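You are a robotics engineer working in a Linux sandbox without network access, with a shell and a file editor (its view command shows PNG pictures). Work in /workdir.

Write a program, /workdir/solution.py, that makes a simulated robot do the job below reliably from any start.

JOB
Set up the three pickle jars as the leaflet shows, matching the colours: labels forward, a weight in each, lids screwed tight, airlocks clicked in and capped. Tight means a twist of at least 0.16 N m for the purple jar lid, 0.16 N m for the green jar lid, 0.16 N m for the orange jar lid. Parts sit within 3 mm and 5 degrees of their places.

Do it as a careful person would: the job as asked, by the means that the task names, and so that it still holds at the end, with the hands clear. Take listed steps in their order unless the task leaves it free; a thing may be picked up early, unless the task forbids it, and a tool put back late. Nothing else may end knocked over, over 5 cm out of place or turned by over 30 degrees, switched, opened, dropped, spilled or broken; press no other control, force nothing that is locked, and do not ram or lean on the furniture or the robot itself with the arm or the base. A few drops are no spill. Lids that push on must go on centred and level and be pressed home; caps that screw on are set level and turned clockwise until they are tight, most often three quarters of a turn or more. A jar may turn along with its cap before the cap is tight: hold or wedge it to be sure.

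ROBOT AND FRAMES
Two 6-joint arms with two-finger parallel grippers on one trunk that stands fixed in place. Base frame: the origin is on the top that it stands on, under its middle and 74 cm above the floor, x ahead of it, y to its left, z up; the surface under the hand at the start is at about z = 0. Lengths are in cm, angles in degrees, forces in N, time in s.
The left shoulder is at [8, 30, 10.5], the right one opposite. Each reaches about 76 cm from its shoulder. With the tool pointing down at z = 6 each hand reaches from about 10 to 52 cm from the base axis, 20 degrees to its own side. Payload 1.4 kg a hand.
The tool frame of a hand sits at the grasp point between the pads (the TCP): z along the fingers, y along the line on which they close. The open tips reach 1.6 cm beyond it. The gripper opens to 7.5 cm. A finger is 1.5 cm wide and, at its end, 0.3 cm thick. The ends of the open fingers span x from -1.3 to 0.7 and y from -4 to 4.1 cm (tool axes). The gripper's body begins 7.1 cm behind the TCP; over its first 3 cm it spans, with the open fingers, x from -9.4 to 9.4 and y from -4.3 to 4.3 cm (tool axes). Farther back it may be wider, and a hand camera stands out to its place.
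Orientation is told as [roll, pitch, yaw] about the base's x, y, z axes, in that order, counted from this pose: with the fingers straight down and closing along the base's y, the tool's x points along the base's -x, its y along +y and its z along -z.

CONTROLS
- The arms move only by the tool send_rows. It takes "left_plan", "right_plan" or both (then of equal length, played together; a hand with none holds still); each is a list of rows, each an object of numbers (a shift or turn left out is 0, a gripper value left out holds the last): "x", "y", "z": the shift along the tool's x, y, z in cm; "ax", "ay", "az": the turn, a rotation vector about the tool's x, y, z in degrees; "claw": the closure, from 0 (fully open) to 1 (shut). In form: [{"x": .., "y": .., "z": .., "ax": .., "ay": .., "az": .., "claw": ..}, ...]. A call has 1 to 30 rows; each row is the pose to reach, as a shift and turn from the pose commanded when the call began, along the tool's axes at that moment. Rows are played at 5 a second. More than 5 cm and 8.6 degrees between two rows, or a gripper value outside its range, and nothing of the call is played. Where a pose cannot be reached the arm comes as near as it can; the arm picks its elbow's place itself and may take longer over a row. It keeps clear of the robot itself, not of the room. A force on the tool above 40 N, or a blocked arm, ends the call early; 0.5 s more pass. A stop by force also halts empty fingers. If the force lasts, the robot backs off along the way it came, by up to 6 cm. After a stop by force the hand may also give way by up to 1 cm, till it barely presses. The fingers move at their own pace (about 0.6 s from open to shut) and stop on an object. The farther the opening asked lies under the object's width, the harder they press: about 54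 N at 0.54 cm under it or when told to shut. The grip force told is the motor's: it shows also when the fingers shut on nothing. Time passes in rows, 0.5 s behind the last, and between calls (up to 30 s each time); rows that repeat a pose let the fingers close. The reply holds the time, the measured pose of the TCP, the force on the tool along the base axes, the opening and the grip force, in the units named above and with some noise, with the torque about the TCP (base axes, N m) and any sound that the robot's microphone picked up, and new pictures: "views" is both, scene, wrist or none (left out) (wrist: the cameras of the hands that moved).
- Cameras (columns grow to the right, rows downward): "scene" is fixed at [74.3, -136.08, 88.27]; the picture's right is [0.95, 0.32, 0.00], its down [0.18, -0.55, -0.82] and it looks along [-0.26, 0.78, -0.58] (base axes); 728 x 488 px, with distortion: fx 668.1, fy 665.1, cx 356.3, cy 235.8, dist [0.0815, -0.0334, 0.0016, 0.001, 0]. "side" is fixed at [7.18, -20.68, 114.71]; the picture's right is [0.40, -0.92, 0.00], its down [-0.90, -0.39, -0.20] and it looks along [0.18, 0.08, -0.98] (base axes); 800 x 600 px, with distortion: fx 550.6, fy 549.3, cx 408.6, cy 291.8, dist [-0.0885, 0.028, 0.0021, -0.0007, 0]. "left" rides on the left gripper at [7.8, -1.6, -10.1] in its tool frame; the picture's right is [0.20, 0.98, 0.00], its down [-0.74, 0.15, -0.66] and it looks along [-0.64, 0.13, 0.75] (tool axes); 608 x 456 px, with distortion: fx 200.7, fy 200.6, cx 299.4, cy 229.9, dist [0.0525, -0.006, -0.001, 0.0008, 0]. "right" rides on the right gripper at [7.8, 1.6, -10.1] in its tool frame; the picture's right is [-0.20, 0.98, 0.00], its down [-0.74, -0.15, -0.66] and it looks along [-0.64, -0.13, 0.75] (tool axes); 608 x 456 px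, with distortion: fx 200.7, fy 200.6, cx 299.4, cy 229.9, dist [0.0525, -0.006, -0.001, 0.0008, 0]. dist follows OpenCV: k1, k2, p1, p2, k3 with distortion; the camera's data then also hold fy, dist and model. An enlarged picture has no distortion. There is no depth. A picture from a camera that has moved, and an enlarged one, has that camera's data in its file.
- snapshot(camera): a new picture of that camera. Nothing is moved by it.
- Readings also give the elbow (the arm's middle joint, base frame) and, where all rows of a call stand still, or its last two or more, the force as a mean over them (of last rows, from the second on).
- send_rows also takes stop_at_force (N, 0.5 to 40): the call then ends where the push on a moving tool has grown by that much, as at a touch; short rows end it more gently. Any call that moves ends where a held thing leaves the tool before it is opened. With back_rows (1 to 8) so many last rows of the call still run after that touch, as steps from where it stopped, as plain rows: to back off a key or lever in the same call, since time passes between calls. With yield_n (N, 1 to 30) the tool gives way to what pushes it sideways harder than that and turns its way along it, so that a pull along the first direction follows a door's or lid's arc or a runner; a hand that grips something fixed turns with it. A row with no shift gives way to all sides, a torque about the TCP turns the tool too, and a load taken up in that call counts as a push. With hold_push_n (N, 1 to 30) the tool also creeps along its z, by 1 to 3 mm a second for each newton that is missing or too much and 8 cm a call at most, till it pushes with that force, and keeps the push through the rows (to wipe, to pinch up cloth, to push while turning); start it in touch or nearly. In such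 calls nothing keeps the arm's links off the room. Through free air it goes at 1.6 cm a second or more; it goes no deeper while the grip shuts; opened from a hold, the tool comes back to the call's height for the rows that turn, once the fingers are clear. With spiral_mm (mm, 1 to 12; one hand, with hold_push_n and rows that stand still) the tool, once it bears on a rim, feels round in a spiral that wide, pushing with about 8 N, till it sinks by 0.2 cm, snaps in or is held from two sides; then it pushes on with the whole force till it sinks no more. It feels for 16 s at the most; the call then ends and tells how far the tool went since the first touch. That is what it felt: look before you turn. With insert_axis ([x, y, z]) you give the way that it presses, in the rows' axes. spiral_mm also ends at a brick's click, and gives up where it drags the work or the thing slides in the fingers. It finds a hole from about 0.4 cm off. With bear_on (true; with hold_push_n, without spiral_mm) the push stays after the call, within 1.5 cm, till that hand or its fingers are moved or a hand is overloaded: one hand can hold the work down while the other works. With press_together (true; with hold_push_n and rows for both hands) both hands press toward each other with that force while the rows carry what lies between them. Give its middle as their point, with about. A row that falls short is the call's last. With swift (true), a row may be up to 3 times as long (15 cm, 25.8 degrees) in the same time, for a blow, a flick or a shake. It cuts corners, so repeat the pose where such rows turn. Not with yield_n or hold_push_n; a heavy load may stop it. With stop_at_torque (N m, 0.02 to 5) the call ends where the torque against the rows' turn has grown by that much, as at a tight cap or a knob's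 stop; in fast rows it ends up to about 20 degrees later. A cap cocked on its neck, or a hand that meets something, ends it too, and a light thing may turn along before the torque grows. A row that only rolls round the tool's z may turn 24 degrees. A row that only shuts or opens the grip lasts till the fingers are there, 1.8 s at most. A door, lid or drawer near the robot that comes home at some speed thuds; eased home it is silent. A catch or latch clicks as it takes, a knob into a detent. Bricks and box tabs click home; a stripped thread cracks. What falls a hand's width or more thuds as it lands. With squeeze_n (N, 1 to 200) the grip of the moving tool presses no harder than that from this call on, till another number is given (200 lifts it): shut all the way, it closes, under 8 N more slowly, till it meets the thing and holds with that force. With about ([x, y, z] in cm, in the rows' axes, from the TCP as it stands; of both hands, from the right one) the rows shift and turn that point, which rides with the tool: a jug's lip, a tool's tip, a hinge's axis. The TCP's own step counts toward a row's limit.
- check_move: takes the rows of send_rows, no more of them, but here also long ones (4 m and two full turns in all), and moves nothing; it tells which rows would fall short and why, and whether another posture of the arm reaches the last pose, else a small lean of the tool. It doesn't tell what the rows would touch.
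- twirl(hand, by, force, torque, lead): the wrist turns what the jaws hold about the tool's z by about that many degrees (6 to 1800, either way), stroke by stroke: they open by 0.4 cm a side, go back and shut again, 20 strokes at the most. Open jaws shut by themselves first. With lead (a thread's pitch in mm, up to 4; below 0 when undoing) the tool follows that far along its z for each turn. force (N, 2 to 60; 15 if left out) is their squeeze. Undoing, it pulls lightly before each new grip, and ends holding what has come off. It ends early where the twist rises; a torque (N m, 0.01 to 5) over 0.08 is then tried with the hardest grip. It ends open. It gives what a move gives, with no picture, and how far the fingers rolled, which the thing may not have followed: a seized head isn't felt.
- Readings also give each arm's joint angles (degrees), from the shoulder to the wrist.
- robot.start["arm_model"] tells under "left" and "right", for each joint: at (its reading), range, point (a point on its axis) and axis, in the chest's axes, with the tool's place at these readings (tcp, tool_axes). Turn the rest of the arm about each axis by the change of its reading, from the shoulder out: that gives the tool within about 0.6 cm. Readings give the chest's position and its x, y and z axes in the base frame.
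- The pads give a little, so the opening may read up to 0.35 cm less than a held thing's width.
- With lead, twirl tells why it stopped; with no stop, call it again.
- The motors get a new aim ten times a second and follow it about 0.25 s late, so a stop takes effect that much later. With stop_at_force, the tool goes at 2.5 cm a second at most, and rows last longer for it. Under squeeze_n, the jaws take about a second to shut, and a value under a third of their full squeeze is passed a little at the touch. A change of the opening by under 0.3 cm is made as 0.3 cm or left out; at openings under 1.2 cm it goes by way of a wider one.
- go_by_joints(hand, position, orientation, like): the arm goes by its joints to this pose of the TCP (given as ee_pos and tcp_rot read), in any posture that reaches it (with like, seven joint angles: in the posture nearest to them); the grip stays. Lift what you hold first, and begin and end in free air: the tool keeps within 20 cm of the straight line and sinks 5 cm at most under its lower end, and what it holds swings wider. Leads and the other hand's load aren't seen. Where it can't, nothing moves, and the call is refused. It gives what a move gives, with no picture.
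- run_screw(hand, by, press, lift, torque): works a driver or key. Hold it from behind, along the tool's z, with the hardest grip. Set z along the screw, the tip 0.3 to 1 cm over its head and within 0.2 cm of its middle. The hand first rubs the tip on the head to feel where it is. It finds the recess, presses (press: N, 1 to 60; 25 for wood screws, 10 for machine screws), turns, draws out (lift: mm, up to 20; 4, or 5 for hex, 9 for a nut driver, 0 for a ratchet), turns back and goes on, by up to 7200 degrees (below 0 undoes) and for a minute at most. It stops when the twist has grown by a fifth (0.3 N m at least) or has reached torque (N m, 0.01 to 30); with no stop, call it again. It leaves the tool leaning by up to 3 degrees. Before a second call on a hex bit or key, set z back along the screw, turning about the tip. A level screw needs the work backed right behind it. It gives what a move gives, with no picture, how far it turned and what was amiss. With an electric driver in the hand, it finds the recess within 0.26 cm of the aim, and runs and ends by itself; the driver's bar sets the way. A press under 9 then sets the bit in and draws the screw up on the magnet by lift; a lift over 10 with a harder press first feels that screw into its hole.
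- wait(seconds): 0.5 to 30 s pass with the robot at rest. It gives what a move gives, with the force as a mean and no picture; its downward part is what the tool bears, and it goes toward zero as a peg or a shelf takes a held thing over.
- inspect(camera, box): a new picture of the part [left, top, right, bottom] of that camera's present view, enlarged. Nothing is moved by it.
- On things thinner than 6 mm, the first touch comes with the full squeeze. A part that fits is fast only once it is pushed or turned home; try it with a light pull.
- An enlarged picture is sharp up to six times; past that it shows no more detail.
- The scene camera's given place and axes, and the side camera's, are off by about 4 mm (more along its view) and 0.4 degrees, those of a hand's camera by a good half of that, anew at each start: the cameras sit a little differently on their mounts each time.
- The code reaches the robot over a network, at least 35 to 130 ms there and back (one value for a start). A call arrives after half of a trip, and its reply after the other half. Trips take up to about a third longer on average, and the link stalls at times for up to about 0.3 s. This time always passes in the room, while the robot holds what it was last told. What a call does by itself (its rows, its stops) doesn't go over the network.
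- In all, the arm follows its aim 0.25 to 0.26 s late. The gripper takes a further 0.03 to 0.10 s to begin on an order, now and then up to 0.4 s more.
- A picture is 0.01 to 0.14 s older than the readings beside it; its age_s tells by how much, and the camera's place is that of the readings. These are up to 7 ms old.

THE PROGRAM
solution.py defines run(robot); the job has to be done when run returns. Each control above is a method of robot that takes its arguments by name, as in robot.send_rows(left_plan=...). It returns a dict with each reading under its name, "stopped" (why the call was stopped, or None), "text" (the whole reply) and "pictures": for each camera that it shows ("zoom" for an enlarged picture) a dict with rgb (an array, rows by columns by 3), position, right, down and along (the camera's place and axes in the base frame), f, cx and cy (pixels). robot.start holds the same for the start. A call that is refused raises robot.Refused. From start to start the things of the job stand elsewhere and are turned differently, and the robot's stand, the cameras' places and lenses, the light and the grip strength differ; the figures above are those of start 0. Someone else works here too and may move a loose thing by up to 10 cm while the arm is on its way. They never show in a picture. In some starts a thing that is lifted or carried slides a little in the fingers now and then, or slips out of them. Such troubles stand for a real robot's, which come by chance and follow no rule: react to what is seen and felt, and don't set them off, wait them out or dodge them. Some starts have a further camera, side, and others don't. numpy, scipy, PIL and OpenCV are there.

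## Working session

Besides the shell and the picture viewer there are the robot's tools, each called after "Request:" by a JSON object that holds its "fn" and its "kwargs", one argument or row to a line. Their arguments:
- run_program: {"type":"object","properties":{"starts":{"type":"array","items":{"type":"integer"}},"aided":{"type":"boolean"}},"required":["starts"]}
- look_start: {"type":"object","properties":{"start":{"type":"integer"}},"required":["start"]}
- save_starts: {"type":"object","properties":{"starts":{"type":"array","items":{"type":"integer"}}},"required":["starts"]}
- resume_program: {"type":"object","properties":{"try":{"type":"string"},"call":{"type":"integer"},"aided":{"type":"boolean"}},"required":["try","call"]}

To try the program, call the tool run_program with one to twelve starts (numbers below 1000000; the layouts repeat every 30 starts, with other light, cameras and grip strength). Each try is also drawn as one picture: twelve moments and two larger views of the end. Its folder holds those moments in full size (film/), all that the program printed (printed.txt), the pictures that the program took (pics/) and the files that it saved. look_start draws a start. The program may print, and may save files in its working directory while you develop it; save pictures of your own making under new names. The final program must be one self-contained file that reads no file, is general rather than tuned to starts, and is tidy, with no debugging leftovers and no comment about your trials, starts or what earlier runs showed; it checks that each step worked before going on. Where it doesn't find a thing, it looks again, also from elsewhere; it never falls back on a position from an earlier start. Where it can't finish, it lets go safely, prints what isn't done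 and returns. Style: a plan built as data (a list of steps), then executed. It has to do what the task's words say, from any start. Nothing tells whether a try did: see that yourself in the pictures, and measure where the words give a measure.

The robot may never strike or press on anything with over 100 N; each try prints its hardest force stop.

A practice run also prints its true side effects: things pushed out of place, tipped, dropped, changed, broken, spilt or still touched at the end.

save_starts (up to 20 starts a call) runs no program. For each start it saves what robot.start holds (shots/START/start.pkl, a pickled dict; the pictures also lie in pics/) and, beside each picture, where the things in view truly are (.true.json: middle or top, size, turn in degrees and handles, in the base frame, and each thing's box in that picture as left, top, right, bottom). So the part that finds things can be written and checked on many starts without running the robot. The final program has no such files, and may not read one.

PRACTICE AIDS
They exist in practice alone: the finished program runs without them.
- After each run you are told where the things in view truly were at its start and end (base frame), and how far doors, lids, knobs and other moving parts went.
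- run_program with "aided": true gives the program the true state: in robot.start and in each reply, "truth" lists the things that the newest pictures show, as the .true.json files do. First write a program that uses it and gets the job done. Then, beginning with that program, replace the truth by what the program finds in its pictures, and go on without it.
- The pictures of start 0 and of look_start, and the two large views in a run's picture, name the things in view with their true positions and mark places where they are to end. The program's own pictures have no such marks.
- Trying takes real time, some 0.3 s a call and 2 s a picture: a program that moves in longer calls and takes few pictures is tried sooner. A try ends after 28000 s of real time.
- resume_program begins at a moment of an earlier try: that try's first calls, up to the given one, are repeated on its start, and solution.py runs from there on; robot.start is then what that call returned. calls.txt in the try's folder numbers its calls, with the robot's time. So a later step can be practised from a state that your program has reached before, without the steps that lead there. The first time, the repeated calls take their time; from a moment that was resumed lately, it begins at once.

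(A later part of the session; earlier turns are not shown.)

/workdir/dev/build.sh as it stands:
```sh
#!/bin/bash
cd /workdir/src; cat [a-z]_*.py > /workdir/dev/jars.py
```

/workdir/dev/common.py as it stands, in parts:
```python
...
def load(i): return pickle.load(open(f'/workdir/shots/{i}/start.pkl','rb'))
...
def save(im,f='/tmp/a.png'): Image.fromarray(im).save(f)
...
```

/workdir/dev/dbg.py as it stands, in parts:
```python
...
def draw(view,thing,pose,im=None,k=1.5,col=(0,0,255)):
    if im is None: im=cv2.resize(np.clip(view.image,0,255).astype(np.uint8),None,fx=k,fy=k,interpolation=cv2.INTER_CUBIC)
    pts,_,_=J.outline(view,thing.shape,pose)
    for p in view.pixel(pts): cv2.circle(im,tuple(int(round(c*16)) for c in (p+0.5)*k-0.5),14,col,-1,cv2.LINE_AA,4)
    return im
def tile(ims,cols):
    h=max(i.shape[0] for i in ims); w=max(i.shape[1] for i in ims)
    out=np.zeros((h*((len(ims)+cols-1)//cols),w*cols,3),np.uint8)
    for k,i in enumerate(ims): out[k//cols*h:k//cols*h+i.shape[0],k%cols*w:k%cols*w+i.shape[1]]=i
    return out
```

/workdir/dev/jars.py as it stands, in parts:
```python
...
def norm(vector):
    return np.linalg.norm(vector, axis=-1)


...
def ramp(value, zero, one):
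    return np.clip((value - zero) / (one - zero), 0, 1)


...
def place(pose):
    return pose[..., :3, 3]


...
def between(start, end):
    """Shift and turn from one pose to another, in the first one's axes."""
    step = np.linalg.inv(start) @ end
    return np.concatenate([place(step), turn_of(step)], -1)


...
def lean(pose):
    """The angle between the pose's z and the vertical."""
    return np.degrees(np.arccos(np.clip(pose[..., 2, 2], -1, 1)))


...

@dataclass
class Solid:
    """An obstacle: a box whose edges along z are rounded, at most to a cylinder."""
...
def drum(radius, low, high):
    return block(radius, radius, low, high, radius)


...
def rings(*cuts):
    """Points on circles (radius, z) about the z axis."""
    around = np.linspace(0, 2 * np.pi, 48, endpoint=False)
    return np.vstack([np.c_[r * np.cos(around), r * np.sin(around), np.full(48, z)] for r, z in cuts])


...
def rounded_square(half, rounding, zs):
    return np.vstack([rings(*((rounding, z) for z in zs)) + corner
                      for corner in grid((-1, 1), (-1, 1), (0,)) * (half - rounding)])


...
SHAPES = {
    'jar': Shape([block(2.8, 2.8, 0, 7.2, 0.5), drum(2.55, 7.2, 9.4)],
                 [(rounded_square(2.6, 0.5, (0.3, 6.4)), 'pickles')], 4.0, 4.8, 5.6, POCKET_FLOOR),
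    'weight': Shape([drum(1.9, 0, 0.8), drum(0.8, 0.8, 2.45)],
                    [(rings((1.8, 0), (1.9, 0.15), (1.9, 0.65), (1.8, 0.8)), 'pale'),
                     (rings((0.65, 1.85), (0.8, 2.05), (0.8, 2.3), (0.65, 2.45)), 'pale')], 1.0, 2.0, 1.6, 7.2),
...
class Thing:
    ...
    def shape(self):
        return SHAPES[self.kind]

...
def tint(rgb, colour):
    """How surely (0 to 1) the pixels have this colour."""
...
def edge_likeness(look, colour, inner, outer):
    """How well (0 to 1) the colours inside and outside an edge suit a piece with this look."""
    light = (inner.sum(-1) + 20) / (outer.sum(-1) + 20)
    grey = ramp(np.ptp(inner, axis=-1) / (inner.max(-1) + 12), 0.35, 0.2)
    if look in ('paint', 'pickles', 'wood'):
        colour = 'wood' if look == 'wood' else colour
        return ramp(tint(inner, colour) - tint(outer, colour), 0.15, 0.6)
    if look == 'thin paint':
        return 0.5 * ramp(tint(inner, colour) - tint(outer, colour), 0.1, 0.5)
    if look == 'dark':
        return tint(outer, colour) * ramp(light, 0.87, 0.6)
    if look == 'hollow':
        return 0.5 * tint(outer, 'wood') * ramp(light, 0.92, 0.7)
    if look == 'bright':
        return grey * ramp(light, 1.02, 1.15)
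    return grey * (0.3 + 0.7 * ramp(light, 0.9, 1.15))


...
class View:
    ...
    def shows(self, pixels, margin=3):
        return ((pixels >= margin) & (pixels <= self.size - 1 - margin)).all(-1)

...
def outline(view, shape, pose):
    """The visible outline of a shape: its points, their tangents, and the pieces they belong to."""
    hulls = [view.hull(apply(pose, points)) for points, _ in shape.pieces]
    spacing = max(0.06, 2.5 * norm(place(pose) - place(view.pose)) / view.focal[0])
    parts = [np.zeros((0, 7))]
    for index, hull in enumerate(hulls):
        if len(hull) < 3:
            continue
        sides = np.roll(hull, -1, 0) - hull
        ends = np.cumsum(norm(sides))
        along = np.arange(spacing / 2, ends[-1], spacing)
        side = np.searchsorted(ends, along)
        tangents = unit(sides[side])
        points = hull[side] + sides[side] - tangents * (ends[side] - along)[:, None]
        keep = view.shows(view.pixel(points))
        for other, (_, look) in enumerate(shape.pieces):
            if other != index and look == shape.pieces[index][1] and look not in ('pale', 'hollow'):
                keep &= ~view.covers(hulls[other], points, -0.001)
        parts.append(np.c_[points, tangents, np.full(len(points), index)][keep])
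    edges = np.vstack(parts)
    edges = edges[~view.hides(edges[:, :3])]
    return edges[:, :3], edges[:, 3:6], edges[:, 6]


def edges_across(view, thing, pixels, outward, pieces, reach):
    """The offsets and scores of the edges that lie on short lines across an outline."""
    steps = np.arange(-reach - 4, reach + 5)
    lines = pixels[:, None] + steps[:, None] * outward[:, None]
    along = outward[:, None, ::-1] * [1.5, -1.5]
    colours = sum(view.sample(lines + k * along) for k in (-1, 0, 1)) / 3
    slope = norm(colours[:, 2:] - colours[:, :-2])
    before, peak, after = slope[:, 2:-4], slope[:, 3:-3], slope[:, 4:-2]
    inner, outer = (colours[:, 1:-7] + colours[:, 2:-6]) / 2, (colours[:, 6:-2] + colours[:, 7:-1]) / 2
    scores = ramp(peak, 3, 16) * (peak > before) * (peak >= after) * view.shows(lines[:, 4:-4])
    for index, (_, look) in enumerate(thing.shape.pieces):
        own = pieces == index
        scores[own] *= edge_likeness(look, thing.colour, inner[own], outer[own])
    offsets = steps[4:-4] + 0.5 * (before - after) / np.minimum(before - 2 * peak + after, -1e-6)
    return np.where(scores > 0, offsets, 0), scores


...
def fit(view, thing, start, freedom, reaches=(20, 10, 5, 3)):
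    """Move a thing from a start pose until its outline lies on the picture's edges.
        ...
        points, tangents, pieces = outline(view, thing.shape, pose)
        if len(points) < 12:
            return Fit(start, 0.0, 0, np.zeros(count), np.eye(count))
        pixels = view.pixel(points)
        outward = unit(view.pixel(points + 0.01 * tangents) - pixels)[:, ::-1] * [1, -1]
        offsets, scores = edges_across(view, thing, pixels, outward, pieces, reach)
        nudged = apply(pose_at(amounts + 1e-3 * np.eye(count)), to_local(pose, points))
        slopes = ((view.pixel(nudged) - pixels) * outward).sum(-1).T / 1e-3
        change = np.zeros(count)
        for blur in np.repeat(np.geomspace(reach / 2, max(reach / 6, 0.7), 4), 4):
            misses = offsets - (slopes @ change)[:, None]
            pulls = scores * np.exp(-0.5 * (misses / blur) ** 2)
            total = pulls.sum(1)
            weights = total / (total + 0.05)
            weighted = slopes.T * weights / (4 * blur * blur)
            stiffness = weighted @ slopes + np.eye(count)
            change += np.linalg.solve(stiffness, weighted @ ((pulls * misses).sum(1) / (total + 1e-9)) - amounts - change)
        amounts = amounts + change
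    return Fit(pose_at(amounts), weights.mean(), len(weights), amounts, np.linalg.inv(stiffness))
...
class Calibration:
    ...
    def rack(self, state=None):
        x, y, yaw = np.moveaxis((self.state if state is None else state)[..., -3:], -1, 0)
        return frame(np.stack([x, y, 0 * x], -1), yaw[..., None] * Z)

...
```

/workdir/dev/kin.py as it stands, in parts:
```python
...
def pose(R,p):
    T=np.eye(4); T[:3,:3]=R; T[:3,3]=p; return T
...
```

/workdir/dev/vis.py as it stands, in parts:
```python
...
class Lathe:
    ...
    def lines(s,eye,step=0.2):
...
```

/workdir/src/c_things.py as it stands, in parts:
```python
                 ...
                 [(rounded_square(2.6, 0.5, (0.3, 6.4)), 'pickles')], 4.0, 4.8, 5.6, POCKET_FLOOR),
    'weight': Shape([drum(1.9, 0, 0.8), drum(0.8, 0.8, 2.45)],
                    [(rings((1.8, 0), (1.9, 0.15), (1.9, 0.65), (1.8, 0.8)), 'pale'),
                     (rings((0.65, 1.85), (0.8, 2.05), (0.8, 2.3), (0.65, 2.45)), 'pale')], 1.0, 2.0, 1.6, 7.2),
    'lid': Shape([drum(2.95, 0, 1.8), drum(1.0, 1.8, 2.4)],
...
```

View /tmp/a.png

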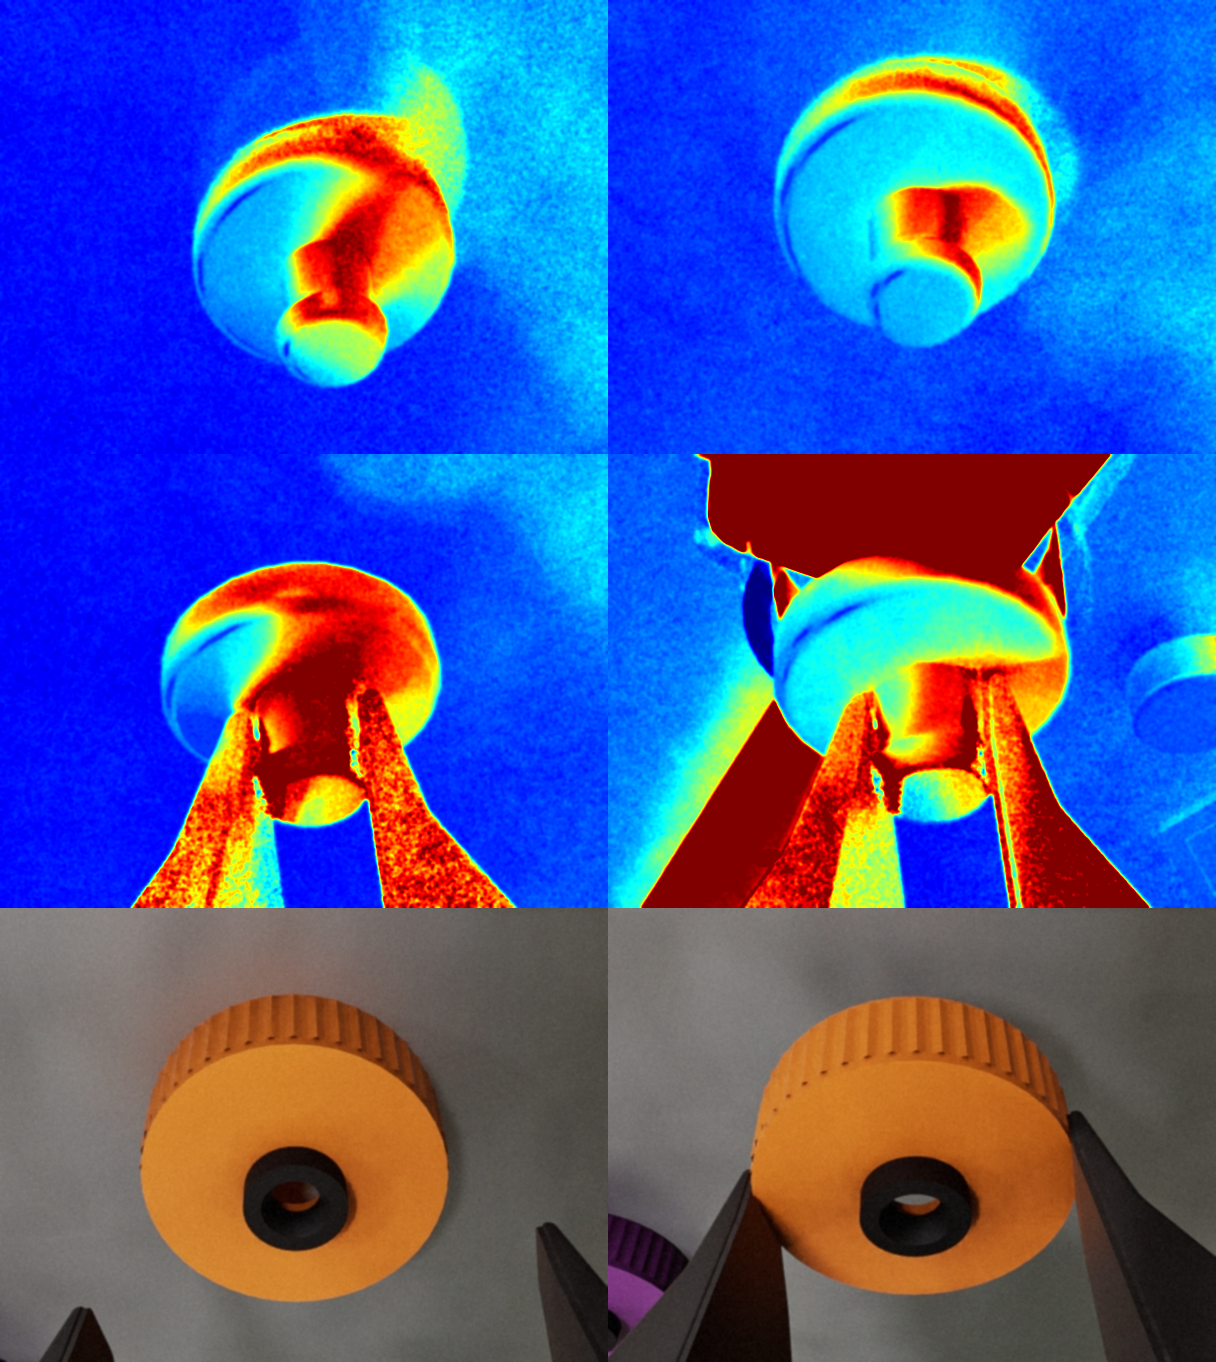

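```bash
cd /workdir; python - <<'E'
import re
p='src/d_vision.py'; s=open(p).read()
old=s[s.index("    slope = norm(colours[:, 2:] - colours[:, :-2])"):s.index("    for index, (_, look) in enumerate(thing.shape.pieces):\n        own")]
new='''    slope = norm(colours[:, 2:] - colours[:, :-2]) * 160 / (colours[:, 1:-1].max(-1) + 40)
    before, peak, after = slope[:, 2:-4], slope[:, 3:-3], slope[:, 4:-2]
    inner, outer = (colours[:, 1:-7] + colours[:, 2:-6]) / 2, (colours[:, 6:-2] + colours[:, 7:-1]) / 2
    sharpness = peak - np.minimum(slope[:, :-6], slope[:, 6:])
    scores = ramp(np.minimum(sharpness, 3 * sharpness - peak), 3, 14) * (peak > before) * (peak >= after)
    scores *= view.shows(lines[:, 4:-4])
'''
s=s.replace(old,new); open(p,'w').write(s)
E
dev/build.sh; cat > dev/refit.py <<'E'
import sys,pickle,glob; sys.path.insert(0,'/workdir/dev')
import jars as J, numpy as np, cv2, dbg
from PIL import Image
np.set_printoptions(precision=2,suppress=True,linewidth=200)
def refit(files,out='/tmp/a.png',cols=3,scale=1):
    ims=[]
    for f in files:
        v,thing,start,fr,re,t=pickle.load(open(f,'rb')); v.image=v.image.astype(np.float32)
        r=J.fit(v,thing,start,fr,re)
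        mid=J.place(r.pose)+r.pose[:3,2]*{'jar':4.7,'weight':1.225}.get(thing.kind,thing.shape.middle)
        print(f.split('/')[-1],'q %.2f'%r.quality,r.seen,J.between(start,r.pose),'lean %.1f'%J.lean(r.pose),*(['err',mid-t['centre'],'tilt',t['tilt']] if t else []))
        im=dbg.draw(v,thing,r.pose,k=1); ims.append(cv2.resize(im,None,fx=scale,fy=scale,interpolation=cv2.INTER_AREA))
    if out: Image.fromarray(dbg.tile(ims,cols)).save(out)
if __name__=='__main__': refit(sys.argv[1:])
E
python dev/refit.py runs/009_start0/fits/{0098,0099,0138,0141,0109,0120}*weight.pkl
```

```text
0098_023_weight.pkl q 0.54 328 [ 0.27  0.16  0.18 -0.   -0.    0.  ] lean 0.0 err [ 0.3  -0.07  0.21] tilt 0
0099_024_weight.pkl q 0.52 328 [ 0.47  0.15 -0.13 -0.   -0.   -0.  ] lean 0.0 err [ 0.45 -0.22 -0.1 ] tilt 0
0138_030_weight.pkl q 0.39 325 [ 1.14 -0.17 -0.38  0.    0.   -0.  ] lean 0.0 err [ 1.   -0.57 -0.35] tilt 0
0141_031_weight.pkl q 0.35 317 [-0.12  0.03 -0.13  0.    0.    0.  ] lean 0.0 err [ 0.92 -0.52 -0.51] tilt 0
0109_025_weight.pkl q 0.60 203 [-0.09 -0.09  0.14 -0.13  0.71 -0.12] lean 0.8 err [ 0.39 -0.16  0.11] tilt 0
0120_028_weight.pkl q 0.34 205 [ 0.16 -0.05 -0.06  0.03  0.48  0.05] lean 0.8 err [ 1.5  -0.52 -0.72] tilt 2
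```

View /tmp/a.png

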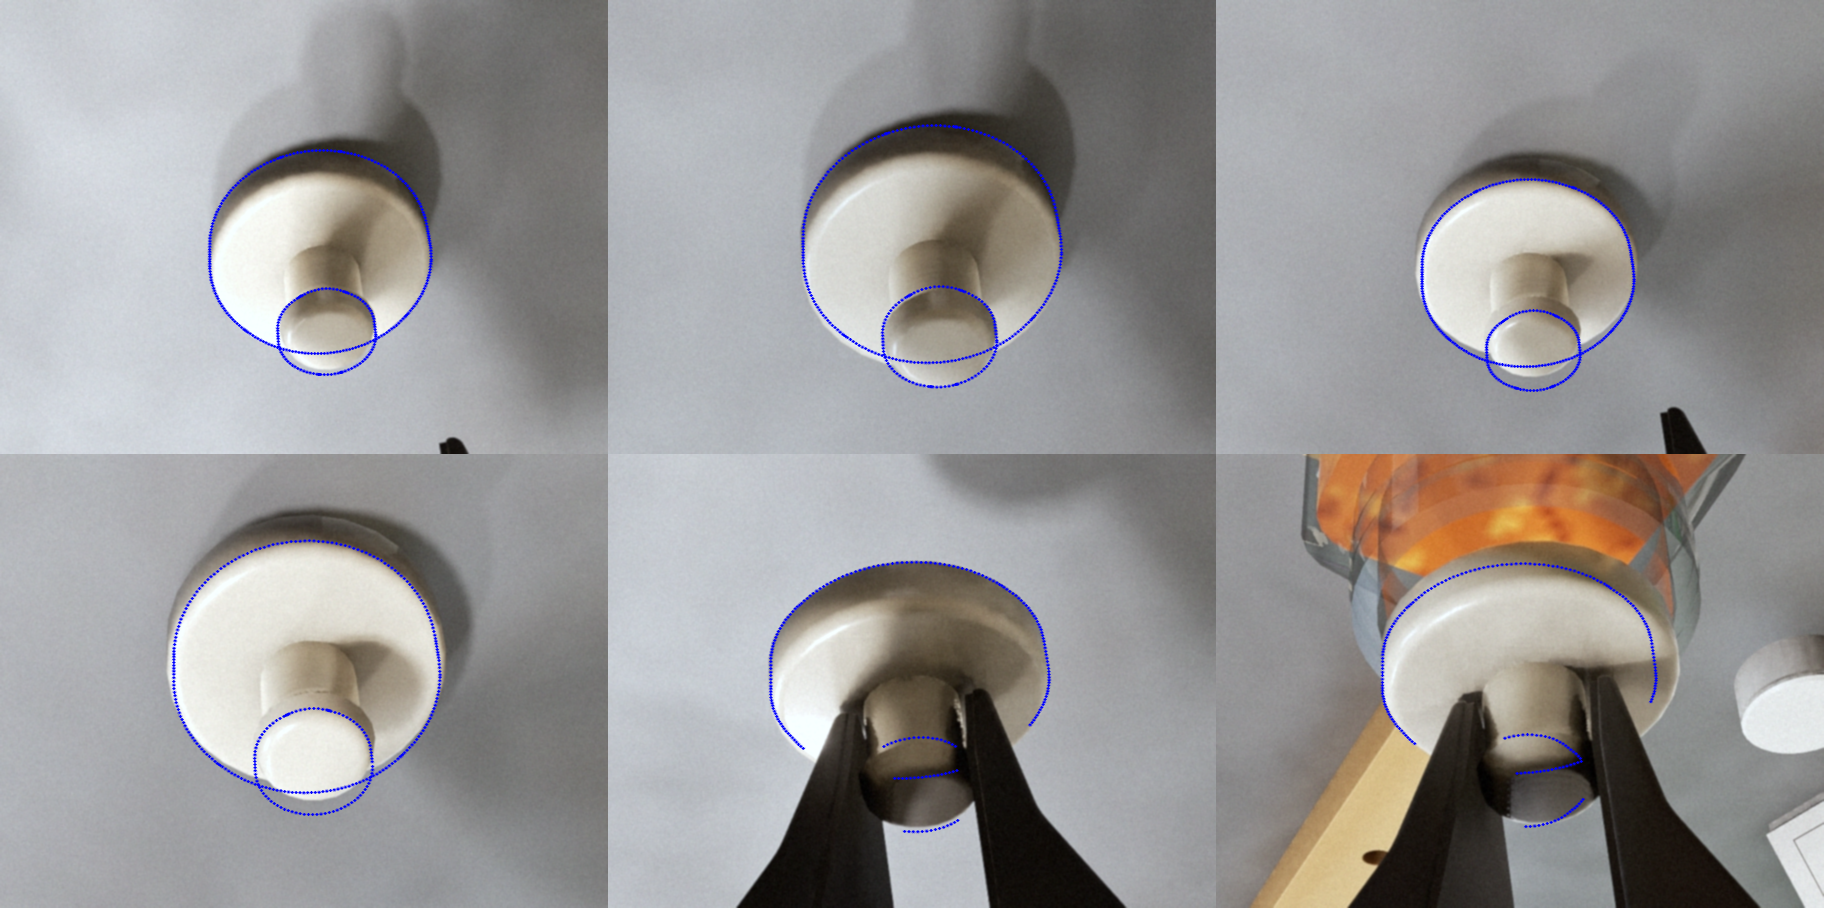

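```bash
cd /workdir; python - <<'E'
p='src/d_vision.py'; s=open(p).read()
old=s[s.index("        change = np.zeros(count)\n        for blur in np.repeat"):s.index("            misses = offsets - (slopes @ change)[:, None]")]
new='''        change = consensus(offsets, scores, slopes, amounts, max(reach / 9, 1.0))
        for blur in np.repeat(np.geomspace(max(reach / 6, 1.5), max(reach / 12, 0.8), 3), 2):
'''
s=s.replace(old,new)
s=s.replace('''@dataclass
class Fit:''','''def consensus(offsets, scores, slopes, amounts, blur, draws=600):
    """Of many changes that put a few outline points on edges, the one that puts the most of them there."""
    count, reach = slopes.shape[1], offsets.shape[1] // 2
    if not scores.any():
        return -amounts
    drawn = np.random.default_rng(0).choice(scores.size, (draws, count + 1), p=scores.ravel() / scores.sum(dtype=float))
    chosen = slopes[drawn // scores.shape[1]] / blur
    stiffness = np.swapaxes(chosen, 1, 2) @ chosen + np.eye(count)
    pull = np.einsum('dpc,dp->dc', chosen, offsets.ravel()[drawn] / blur) - amounts
    changes = np.vstack([np.zeros(count), np.linalg.solve(stiffness, pull[..., None])[..., 0]])
    steps = np.arange(-reach, reach + 1)
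    support = np.minimum(scores @ np.exp(-0.5 * ((steps[:, None] - steps) / blur) ** 2), 1)
    expected = np.rint(changes @ slopes.T).astype(int)
    found = support[np.arange(len(slopes)), np.clip(expected, -reach, reach) + reach] * (np.abs(expected) <= reach)
    return changes[(found.mean(1) - 0.003 * np.square(amounts + changes).sum(1)).argmax()]


@dataclass
class Fit:''')
s=s.replace("    return np.where(scores > 0, offsets, 0), scores","    return np.where(scores > 0, offsets, 0), scores.astype(float)")
s=s.replace("p=scores.ravel() / scores.sum(dtype=float))","p=scores.ravel() / scores.sum())")
s=s.replace("    return grey * (0.3 + 0.7 * ramp(light, 0.9, 1.15))","    return ramp(np.ptp(inner, axis=-1) / (inner.max(-1) + 12), 0.5, 0.35)")
s=s.replace("look not in ('pale', 'hollow')","look != 'hollow'")
open(p,'w').write(s)
E
dev/build.sh; cat > /tmp/w.py <<'E'
import sys,pickle,glob,time; sys.path.insert(0,'/workdir/dev')
import jars as J, numpy as np, refit
fs=sorted(glob.glob('/workdir/runs/009_start0/fits/*weight.pkl'))
D=[pickle.load(open(f,'rb')) for f in fs]
for d in D: d[0].image=d[0].image.astype(np.float32)
def shape(h,c,top,kr,kz,kt):
    J.SHAPES['weight'].pieces=[(J.rings((1.9-c,0),(1.9,c),(1.9,h-c),(1.9-c,h)),'pale'),(J.rings((kr,kz),(kt,top)),'pale')]
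def score(p):
    shape(*p); out=[]
    for v,thing,start,fr,re,t in D:
        r=J.fit(v,thing,start,fr,(32,20,10,4,3)); out.append(r.quality)
    return np.mean(out)
p=[0.95,0.15,2.45,0.8,2.15,0.62]; t=time.time(); best=score(p); print(best,time.time()-t)
for it in range(2):
  for k in range(6):
    for d in (0.05,-0.05):
        while True:
            q=list(p); q[k]+=d/(1+it); s=score(q)
            if s>best+0.001: best,p=s,q
            else: break
    print(np.round(p,3),round(best,3))
shape(*p); refit.refit(fs,cols=4,scale=0.75)
E
python /tmp/w.py
```

```text
0.8365713585533177 0.4364762306213379
[0.9  0.15 2.45 0.8  2.15 0.62] 0.845
[0.9  0.15 2.45 0.8  2.15 0.62] 0.845
[0.9  0.15 2.45 0.8  2.15 0.62] 0.845
[0.9  0.15 2.45 0.8  2.15 0.62] 0.845
[0.9  0.15 2.45 0.8  2.2  0.62] 0.849
[0.9  0.15 2.45 0.8  2.2  0.62] 0.849
[0.9  0.15 2.45 0.8  2.2  0.62] 0.849
[0.9  0.15 2.45 0.8  2.2  0.62] 0.849
[0.9  0.15 2.45 0.8  2.2  0.62] 0.849
[0.9  0.15 2.45 0.8  2.2  0.62] 0.849
[0.9  0.15 2.45 0.8  2.2  0.62] 0.849
[0.9  0.15 2.45 0.8  2.2  0.62] 0.849
0098_023_weight.pkl q 0.86 230 [ 0.39  0.14 -0.01 -0.   -0.   -0.  ] lean 0.0 err [ 0.38 -0.16  0.01] tilt 0
0099_024_weight.pkl q 0.87 230 [ 0.39  0.14 -0.   -0.   -0.   -0.  ] lean 0.0 err [ 0.38 -0.16  0.02] tilt 0
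0109_025_weight.pkl q 0.90 167 [-0.02 -0.11  0.08 -0.88 -0.79  0.03] lean 1.1 err [ 0.42 -0.19  0.06] tilt 0
0112_026_weight.pkl q 0.79 166 [-0.1  -0.01  0.13 -0.68 -0.81  0.06] lean 1.0 err [ 0.63 -0.09 -0.14] tilt 1
0120_028_weight.pkl q 0.81 165 [-0.79  0.28  0.59 -0.87 -0.4   0.08] lean 1.2 err [ 0.57 -0.09 -0.07] tilt 2
0138_030_weight.pkl q 0.80 231 [ 0.53 -0.09 -0.09 -0.   -0.   -0.  ] lean 0.0 err [ 0.46 -0.27 -0.06] tilt 0
0141_031_weight.pkl q 0.86 229 [-0.68  0.13  0.23 -0.    0.    0.  ] lean 0.0 err [ 0.44 -0.22 -0.14] tilt 0
0146_032_weight.pkl q 0.86 172 [-0.47 -0.05  0.21 -0.39 -1.25  0.04] lean 1.4 err [ 0.52 -0.17 -0.16] tilt 0
0148_033_weight.pkl q 0.85 173 [-0.77  0.15  0.28 -0.61 -3.7   0.03] lean 3.0 err [0.61 0.04 0.02] tilt 3
0156_035_weight.pkl q 0.87 173 [-0.85  0.11  0.31 -0.51 -4.12  0.02] lean 4.0 err [ 0.62 -0.03 -0.04] tilt 4
```

View /tmp/a.png

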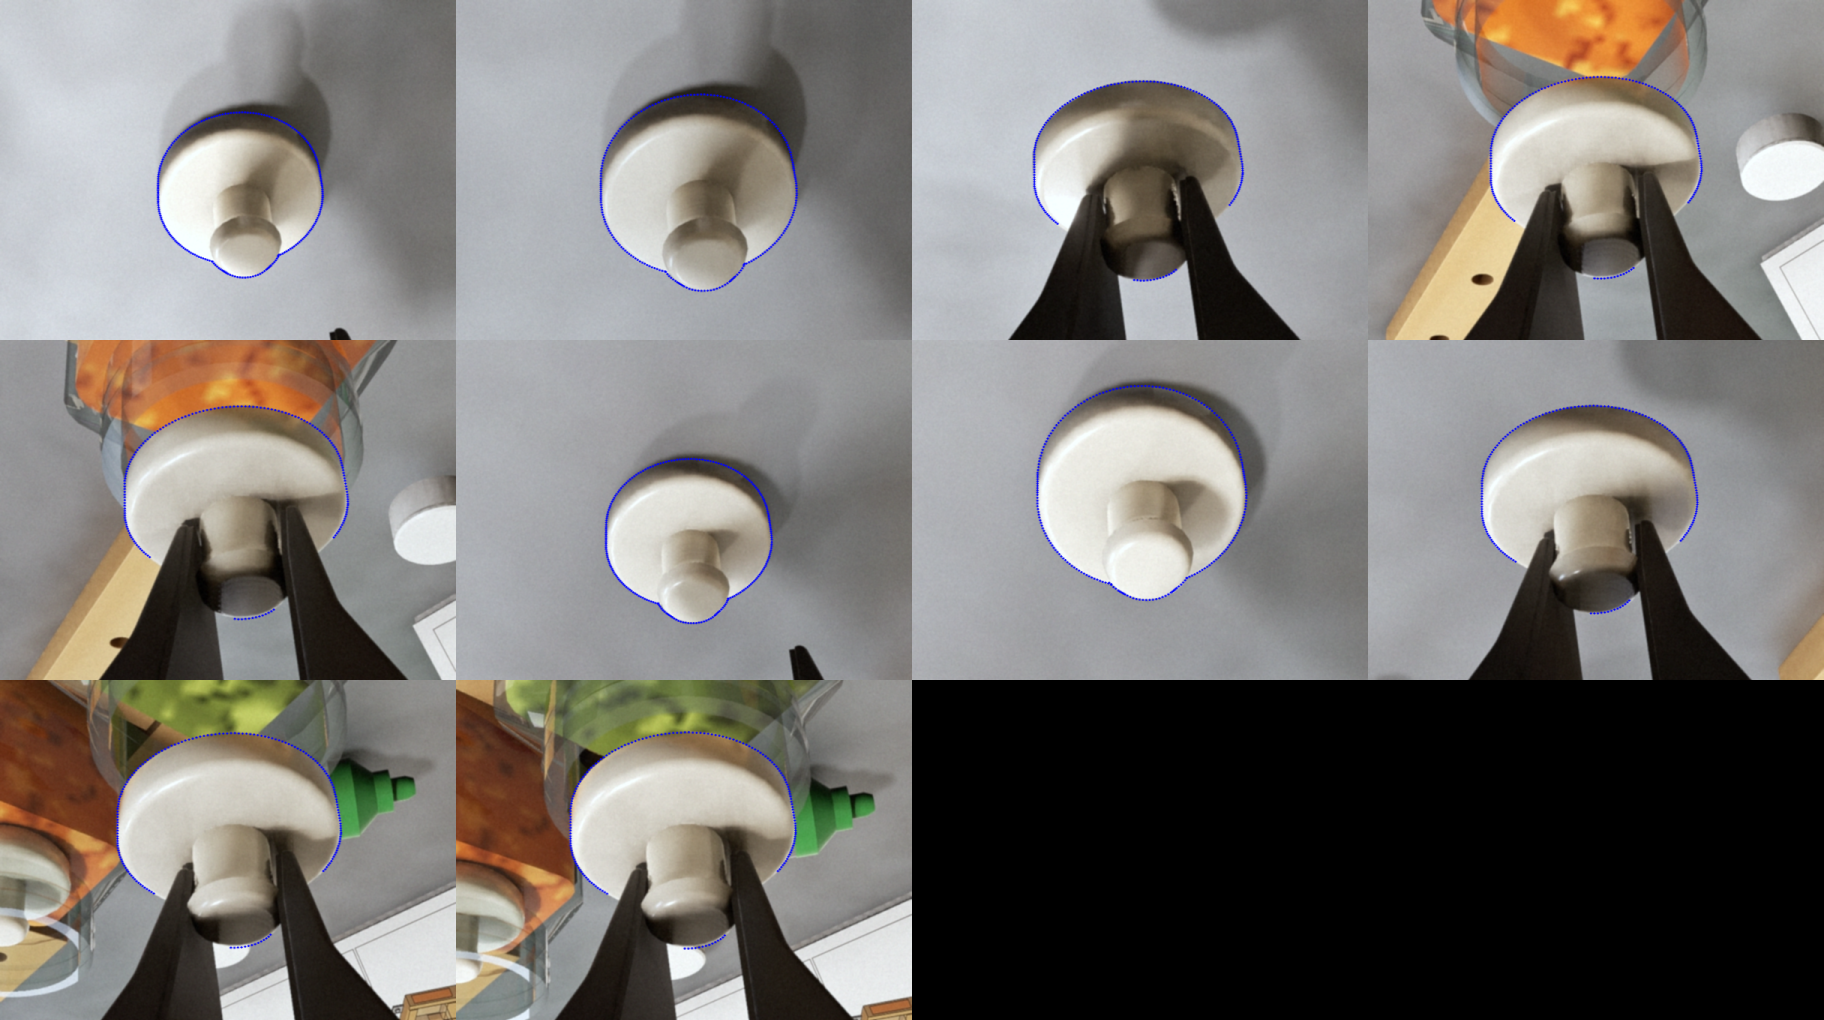

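```bash
cd /workdir; python - <<'E'
p='src/c_things.py'; s=open(p).read()
s=s.replace("""[drum(1.9, 0, 0.8), drum(0.8, 0.8, 2.45)]""","""[drum(1.9, 0, 0.9), drum(0.8, 0.9, 2.45)]""")
s=s.replace("""(rings((1.8, 0), (1.9, 0.15), (1.9, 0.65), (1.8, 0.8)), 'pale')""","""(rings((1.75, 0), (1.9, 0.15), (1.9, 0.75), (1.75, 0.9)), 'pale')""")
s=s.replace("""(rings((0.65, 1.85), (0.8, 2.05), (0.8, 2.3), (0.65, 2.45)), 'pale')""","""(rings((0.8, 2.2), (0.62, 2.45)), 'pale')""")
open(p,'w').write(s)
E
dev/build.sh; python -c "
import sys,glob; sys.path.insert(0,'dev'); import refit
refit.refit(sorted(glob.glob('runs/009_start0/fits/*rack.pkl')),None)
refit.refit(sorted(glob.glob('runs/009_start0/fits/*jar.pkl')+glob.glob('runs/009_start0/fits/*lid.pkl')),cols=5,scale=0.62)"; grep "fit rack" runs/009_start0/log.txt | cut -c1-90
```

```text
0002_001_rack.pkl q 0.69 342 [-0.31 -0.65 -0.82 -1.93  0.33  1.77] lean 2.0
0004_002_rack.pkl q 0.78 363 [-0.61 -0.1  -0.04 -0.44  0.88 -0.16] lean 1.0
0006_003_rack.pkl q 0.70 418 [ 0.15 -0.12 -0.01 -0.33 -0.13  0.13] lean 0.4
0008_004_rack.pkl q 0.72 426 [ 0.19 -0.07 -0.02 -0.24 -0.21 -0.32] lean 0.3
0011_005_rack.pkl q 0.67 408 [-0.2   0.28 -0.09  0.1   0.11  0.21] lean 0.1
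0014_006_rack.pkl q 0.77 468 [ 0.03  0.15 -0.09 -0.19 -0.27 -0.05] lean 0.3
0016_007_rack.pkl q 0.65 457 [-0.07  0.16 -0.07  0.24  0.11  0.15] lean 0.3
0019_008_rack.pkl q 0.69 438 [-0.12  0.04  0.01  0.1   0.12  0.15] lean 0.2
0036_013_rack.pkl q 0.88 189 [-0.03 -0.03  0.1   0.01 -0.08 -0.02] lean 0.1
0044_015_rack.pkl q 0.91 210 [ 0.1  -0.08  0.04 -0.08 -0.14 -0.15] lean 0.2
0075_020_rack.pkl q 0.71 385 [-0.12  0.1   0.02  0.14  0.12  0.22] lean 0.2
0082_022_rack.pkl q 0.70 408 [-0.06  0.07  0.06  0.16  0.08  0.14] lean 0.2
0113_027_rack.pkl q 0.91 111 [ 0.03 -0.1  -0.04 -0.08 -0.04 -0.08] lean 0.1
0121_029_rack.pkl q 0.91 121 [-0.02 -0.08 -0.01 -0.13  0.03 -0.01] lean 0.1
0149_034_rack.pkl q 0.75 200 [-0.04  0.03  0.05  0.09  0.02 -0.06] lean 0.1
0157_036_rack.pkl q 0.75 219 [-0.01 -0.02  0.02  0.04  0.04 -0.12] lean 0.1
0023_009_jar.pkl q 0.50 224 [-0.93  0.04 -0.42 -0.05 -0.09 -0.19] lean 0.1 err [ 0.94 -0.03 -0.42] tilt 0
0026_010_jar.pkl q 0.47 277 [-0.1   0.07 -0.03  0.15 -0.23  0.68] lean 0.4 err [ 0.81  0.02 -0.22] tilt 0
0032_011_jar.pkl q 0.49 208 [-0.28  0.12 -0.03  0.61  1.41  0.25] lean 1.0 err [ 0.92  0.03 -0.2 ] tilt 0
0035_012_jar.pkl q 0.68 204 [ 0.05 -0.04  0.   -0.29 -2.23 -0.23] lean 2.7 err [ 0.84 -0.25 -0.21] tilt 2
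0043_014_jar.pkl q 0.66 202 [-0.04 -0.   -0.01 -0.31  0.11 -0.33] lean 0.2 err [ 0.95 -0.37 -0.1 ] tilt 1
0063_016_jar.pkl q 0.51 237 [ 0.88 -0.33 -0.21  0.33 -0.06  2.14] lean 0.3 err [ 0.83  0.46 -0.21] tilt 0
0066_017_jar.pkl q 0.48 292 [-0.11  0.01  0.15  0.14  0.05 -1.22] lean 0.6 err [ 0.78  0.39 -0.1 ] tilt 0
0071_018_jar.pkl q 0.40 207 [-0.04  0.17  0.09  0.32 -3.26 -0.39] lean 3.3 err [ 0.59  0.19 -0.21] tilt 0
0074_019_jar.pkl q 0.20 209 [-0.23  0.26 -0.46  0.24  1.23 -0.11] lean 1.0 err [ 0.66  0.41 -0.99] tilt 1
0081_021_jar.pkl q 0.19 209 [-0.05  0.18 -0.57  0.15 -0.01 -0.07] lean 0.1 err [ 0.74  0.32 -1.01] tilt 1
0176_037_lid.pkl q 0.84 459 [ 0.38 -0.24  0.39  0.    0.    0.  ] lean 0.0 err [0.42 0.16 0.39] tilt 0
0179_038_lid.pkl q 0.83 490 [ 0.02 -0.21  0.08  0.    0.    0.  ] lean 0.0 err [0.61 0.07 0.43] tilt 0
0185_039_lid.pkl q 0.78 391 [-0.03  0.03 -0.11  0.6  -0.09  0.13] lean 0.6 err [0.55 0.07 0.34] tilt 0
[2]   fit rack q 0.72 341 moved [-0.3  -0.65 -0.85 -2.02  0.47  1.89] at [ 39.96 -23.92   
[4]   fit rack q 0.84 363 moved [-0.56 -0.13 -0.1  -0.23  0.91 -0.21] at [ 40.6  -23.23   
[6]   fit rack q 0.69 420 moved [ 0.11 -0.1   0.02 -0.15 -0.14  0.07] at [ 41.18 -23.64   
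[8]   fit rack q 0.73 426 moved [ 0.21 -0.06 -0.05 -0.16 -0.25 -0.33] at [ 41.37 -23.69   
[11]   fit rack q 0.69 410 moved [-0.18  0.27 -0.12  0.16  0.12  0.24] at [ 41.26 -23.17  
[14]   fit rack q 0.79 469 moved [ 0.04  0.12 -0.11 -0.13 -0.24 -0.18] at [ 41.09 -23.41  
[16]   fit rack q 0.66 457 moved [-0.06  0.17 -0.11  0.22  0.12  0.18] at [ 41.13 -23.19  
[19]   fit rack q 0.72 437 moved [-0.12  0.04 -0.02  0.07  0.13  0.18] at [ 40.96 -23.25  
[36]   fit rack q 0.88 190 moved [-0.02 -0.04  0.07 -0.02 -0.05  0.  ] at [ 40.96 -23.39  
[44]   fit rack q 0.90 211 moved [ 0.11 -0.09  0.02 -0.1  -0.08 -0.13] at [ 41.04 -23.5   
[75]   fit rack q 0.71 384 moved [-0.12  0.11 -0.01  0.18  0.08  0.24] at [ 40.96 -23.22  
[82]   fit rack q 0.69 407 moved [-0.07  0.08  0.03  0.19  0.05  0.15] at [ 40.93 -23.28  
[113]   fit rack q 0.89 112 moved [-0.   -0.18 -0.01 -0.18 -0.02  0.05] at [ 40.79 -23.51 
[121]   fit rack q 0.89 122 moved [-0.03 -0.09 -0.03 -0.14  0.06 -0.  ] at [ 40.81 -23.43 
[149]   fit rack q 0.75 200 moved [-0.04  0.02  0.02  0.1   0.04 -0.04] at [ 40.87 -23.35 
[157]   fit rack q 0.74 220 moved [-0.01 -0.01 -0.01  0.07  0.05 -0.09] at [ 40.87 -23.4  
```

View /tmp/a.png

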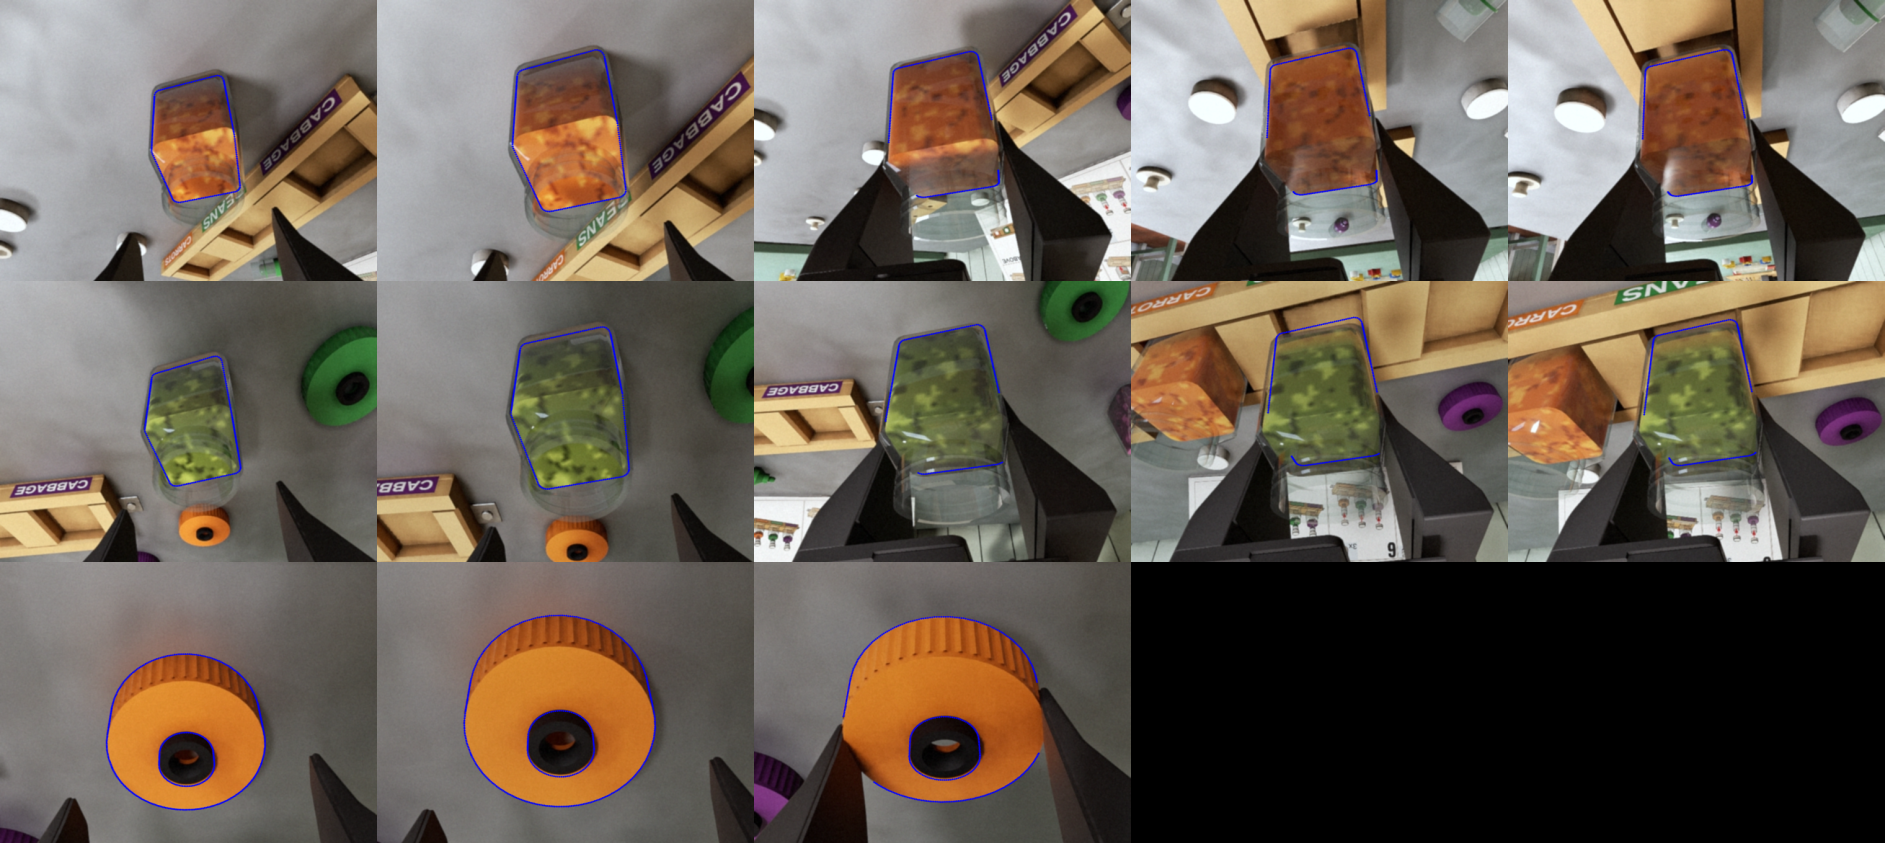

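```bash
cd /workdir; python - <<'E'
p='src/d_vision.py'; s=open(p).read()
s=s.replace("""    if look == 'bright':
""","""    if look == 'glass':
        return 0.6 - 0.5 * tint(inner, colour) * ramp(tint(outer, colour), 0.6, 0.2)
    if look == 'top':
        return tint(inner, colour) * ramp(light, 1.05, 1.2)
    if look == 'bright':
""")
open(p,'w').write(s)
E
dev/build.sh; cat > dev/dims.py <<'E'
import sys,pickle,glob,time; sys.path.insert(0,'/workdir/dev')
import jars as J, numpy as np, refit
def tune(fs,shape,p,steps,rounds=2,reaches=(20,10,4,2),zw=0.0):
    D=[pickle.load(open(f,'rb')) for f in fs]
    for d in D: d[0].image=d[0].image.astype(np.float32)
    def score(p):
        shape(*p); out=[]
        for v,thing,start,fr,re,t in D:
            r=J.fit(v,thing,start,fr,reaches); out.append(r.quality)
        return np.mean(out)
    best=score(p); print(best)
    for it in range(rounds):
        for k in range(len(p)):
            for d in (steps[k],-steps[k]) if steps[k] else ():
                while True:
                    q=list(p); q[k]+=d/(1+it); s=score(q)
                    if s>best+0.001: best,p=s,q
                    else: break
        print(np.round(p,3),round(best,3))
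    shape(*p); return p
E
cat > /tmp/w.py <<'E'
import sys; sys.path.insert(0,'/workdir/dev')
from dims import *
def jar(h,r,z0,z1,gr,g1,nr):
    J.SHAPES['jar'].pieces=[(J.rounded_square(h,r,(z0,z1)),'pickles'),(J.rounded_square(2.8,gr,(0,g1)),'glass'),(J.rings((nr,7.6),(nr,9.4)),'glass')]
fs=sorted(glob.glob('/workdir/runs/009_start0/fits/*jar.pkl'))
tune(fs,jar,[2.55,0.5,0.3,6.4,0.6,6.7,2.5],[0.05,0.15,0.1,0.1,0.15,0.2,0.06])
def lid(r,rt,h,gr,gt,gh):
    J.SHAPES['lid'].pieces=[(J.rings((r,0),(r,1.65),(rt,h)),'paint'),(J.rings((gr,h),(gt,gh)),'dark'),(J.rings((rt,h)),'top')]
ls=sorted(glob.glob('/workdir/runs/009_start0/fits/*lid.pkl'))
tune(ls,lid,[2.95,2.9,1.8,1.0,1.0,2.4],[0.02,0,0.05,0.03,0.03,0.05])
refit.refit(fs+ls,cols=5,scale=0.62)
E
python /tmp/w.py
```

```text
0.5734665817261376
[2.6  0.65 0.3  6.4  0.75 6.9  2.5 ] 0.612
[2.62 0.72 0.25 6.3  0.75 6.8  2.5 ] 0.635
0.7453300042066426
[2.91 2.9  1.85 0.97 0.97 2.4 ] 0.813
[2.88 2.9  1.8  0.97 0.95 2.35] 0.862
0023_009_jar.pkl q 0.69 488 [-0.73 -0.04 -0.11  0.21  0.63  0.16] lean 0.7 err [ 0.68  0.07 -0.11] tilt 0
0026_010_jar.pkl q 0.67 599 [-0.11  0.08  0.08  0.3   0.7  -0.  ] lean 0.6 err [ 0.75  0.02 -0.11] tilt 0
0032_011_jar.pkl q 0.66 417 [-0.21  0.12  0.09  0.53  0.93  0.12] lean 0.6 err [ 0.89  0.03 -0.08] tilt 0
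0035_012_jar.pkl q 0.73 416 [ 0.13 -0.03  0.14 -0.34 -1.47 -0.41] lean 2.0 err [ 0.73 -0.15 -0.07] tilt 2
0043_014_jar.pkl q 0.78 405 [-0.01  0.02  0.1  -0.22  0.99 -0.59] lean 0.9 err [ 0.86 -0.3   0.  ] tilt 1
0063_016_jar.pkl q 0.65 513 [ 0.75 -0.28  0.06  0.6  -0.76 -0.63] lean 1.0 err [0.68 0.33 0.05] tilt 0
0066_017_jar.pkl q 0.68 625 [-0.15  0.02  0.31  0.24 -0.64 -2.42] lean 1.0 err [0.72 0.31 0.06] tilt 0
0071_018_jar.pkl q 0.60 422 [-0.1   0.02  0.37 -0.06 -2.06 -1.11] lean 2.0 err [0.71 0.16 0.08] tilt 0
0074_019_jar.pkl q 0.42 470 [ 0.16 -0.11  0.27  0.33 -0.13  0.27] lean 0.4 err [ 1.12  0.35 -0.25] tilt 1
0081_021_jar.pkl q 0.40 406 [ 0.35 -0.02  0.22 -0.08  0.19  0.23] lean 0.2 err [ 1.16  0.49 -0.22] tilt 1
0176_037_lid.pkl q 0.91 740 [ 0.3  -0.23  0.44  0.   -0.    0.  ] lean 0.0 err [0.36 0.1  0.44] tilt 0
0179_038_lid.pkl q 0.89 785 [-0.06 -0.2   0.12  0.    0.    0.  ] lean 0.0 err [0.56 0.01 0.48] tilt 0
0185_039_lid.pkl q 0.79 595 [-0.14  0.04 -0.04  0.38  0.22  0.11] lean 0.4 err [ 0.47 -0.01  0.41] tilt 0
```

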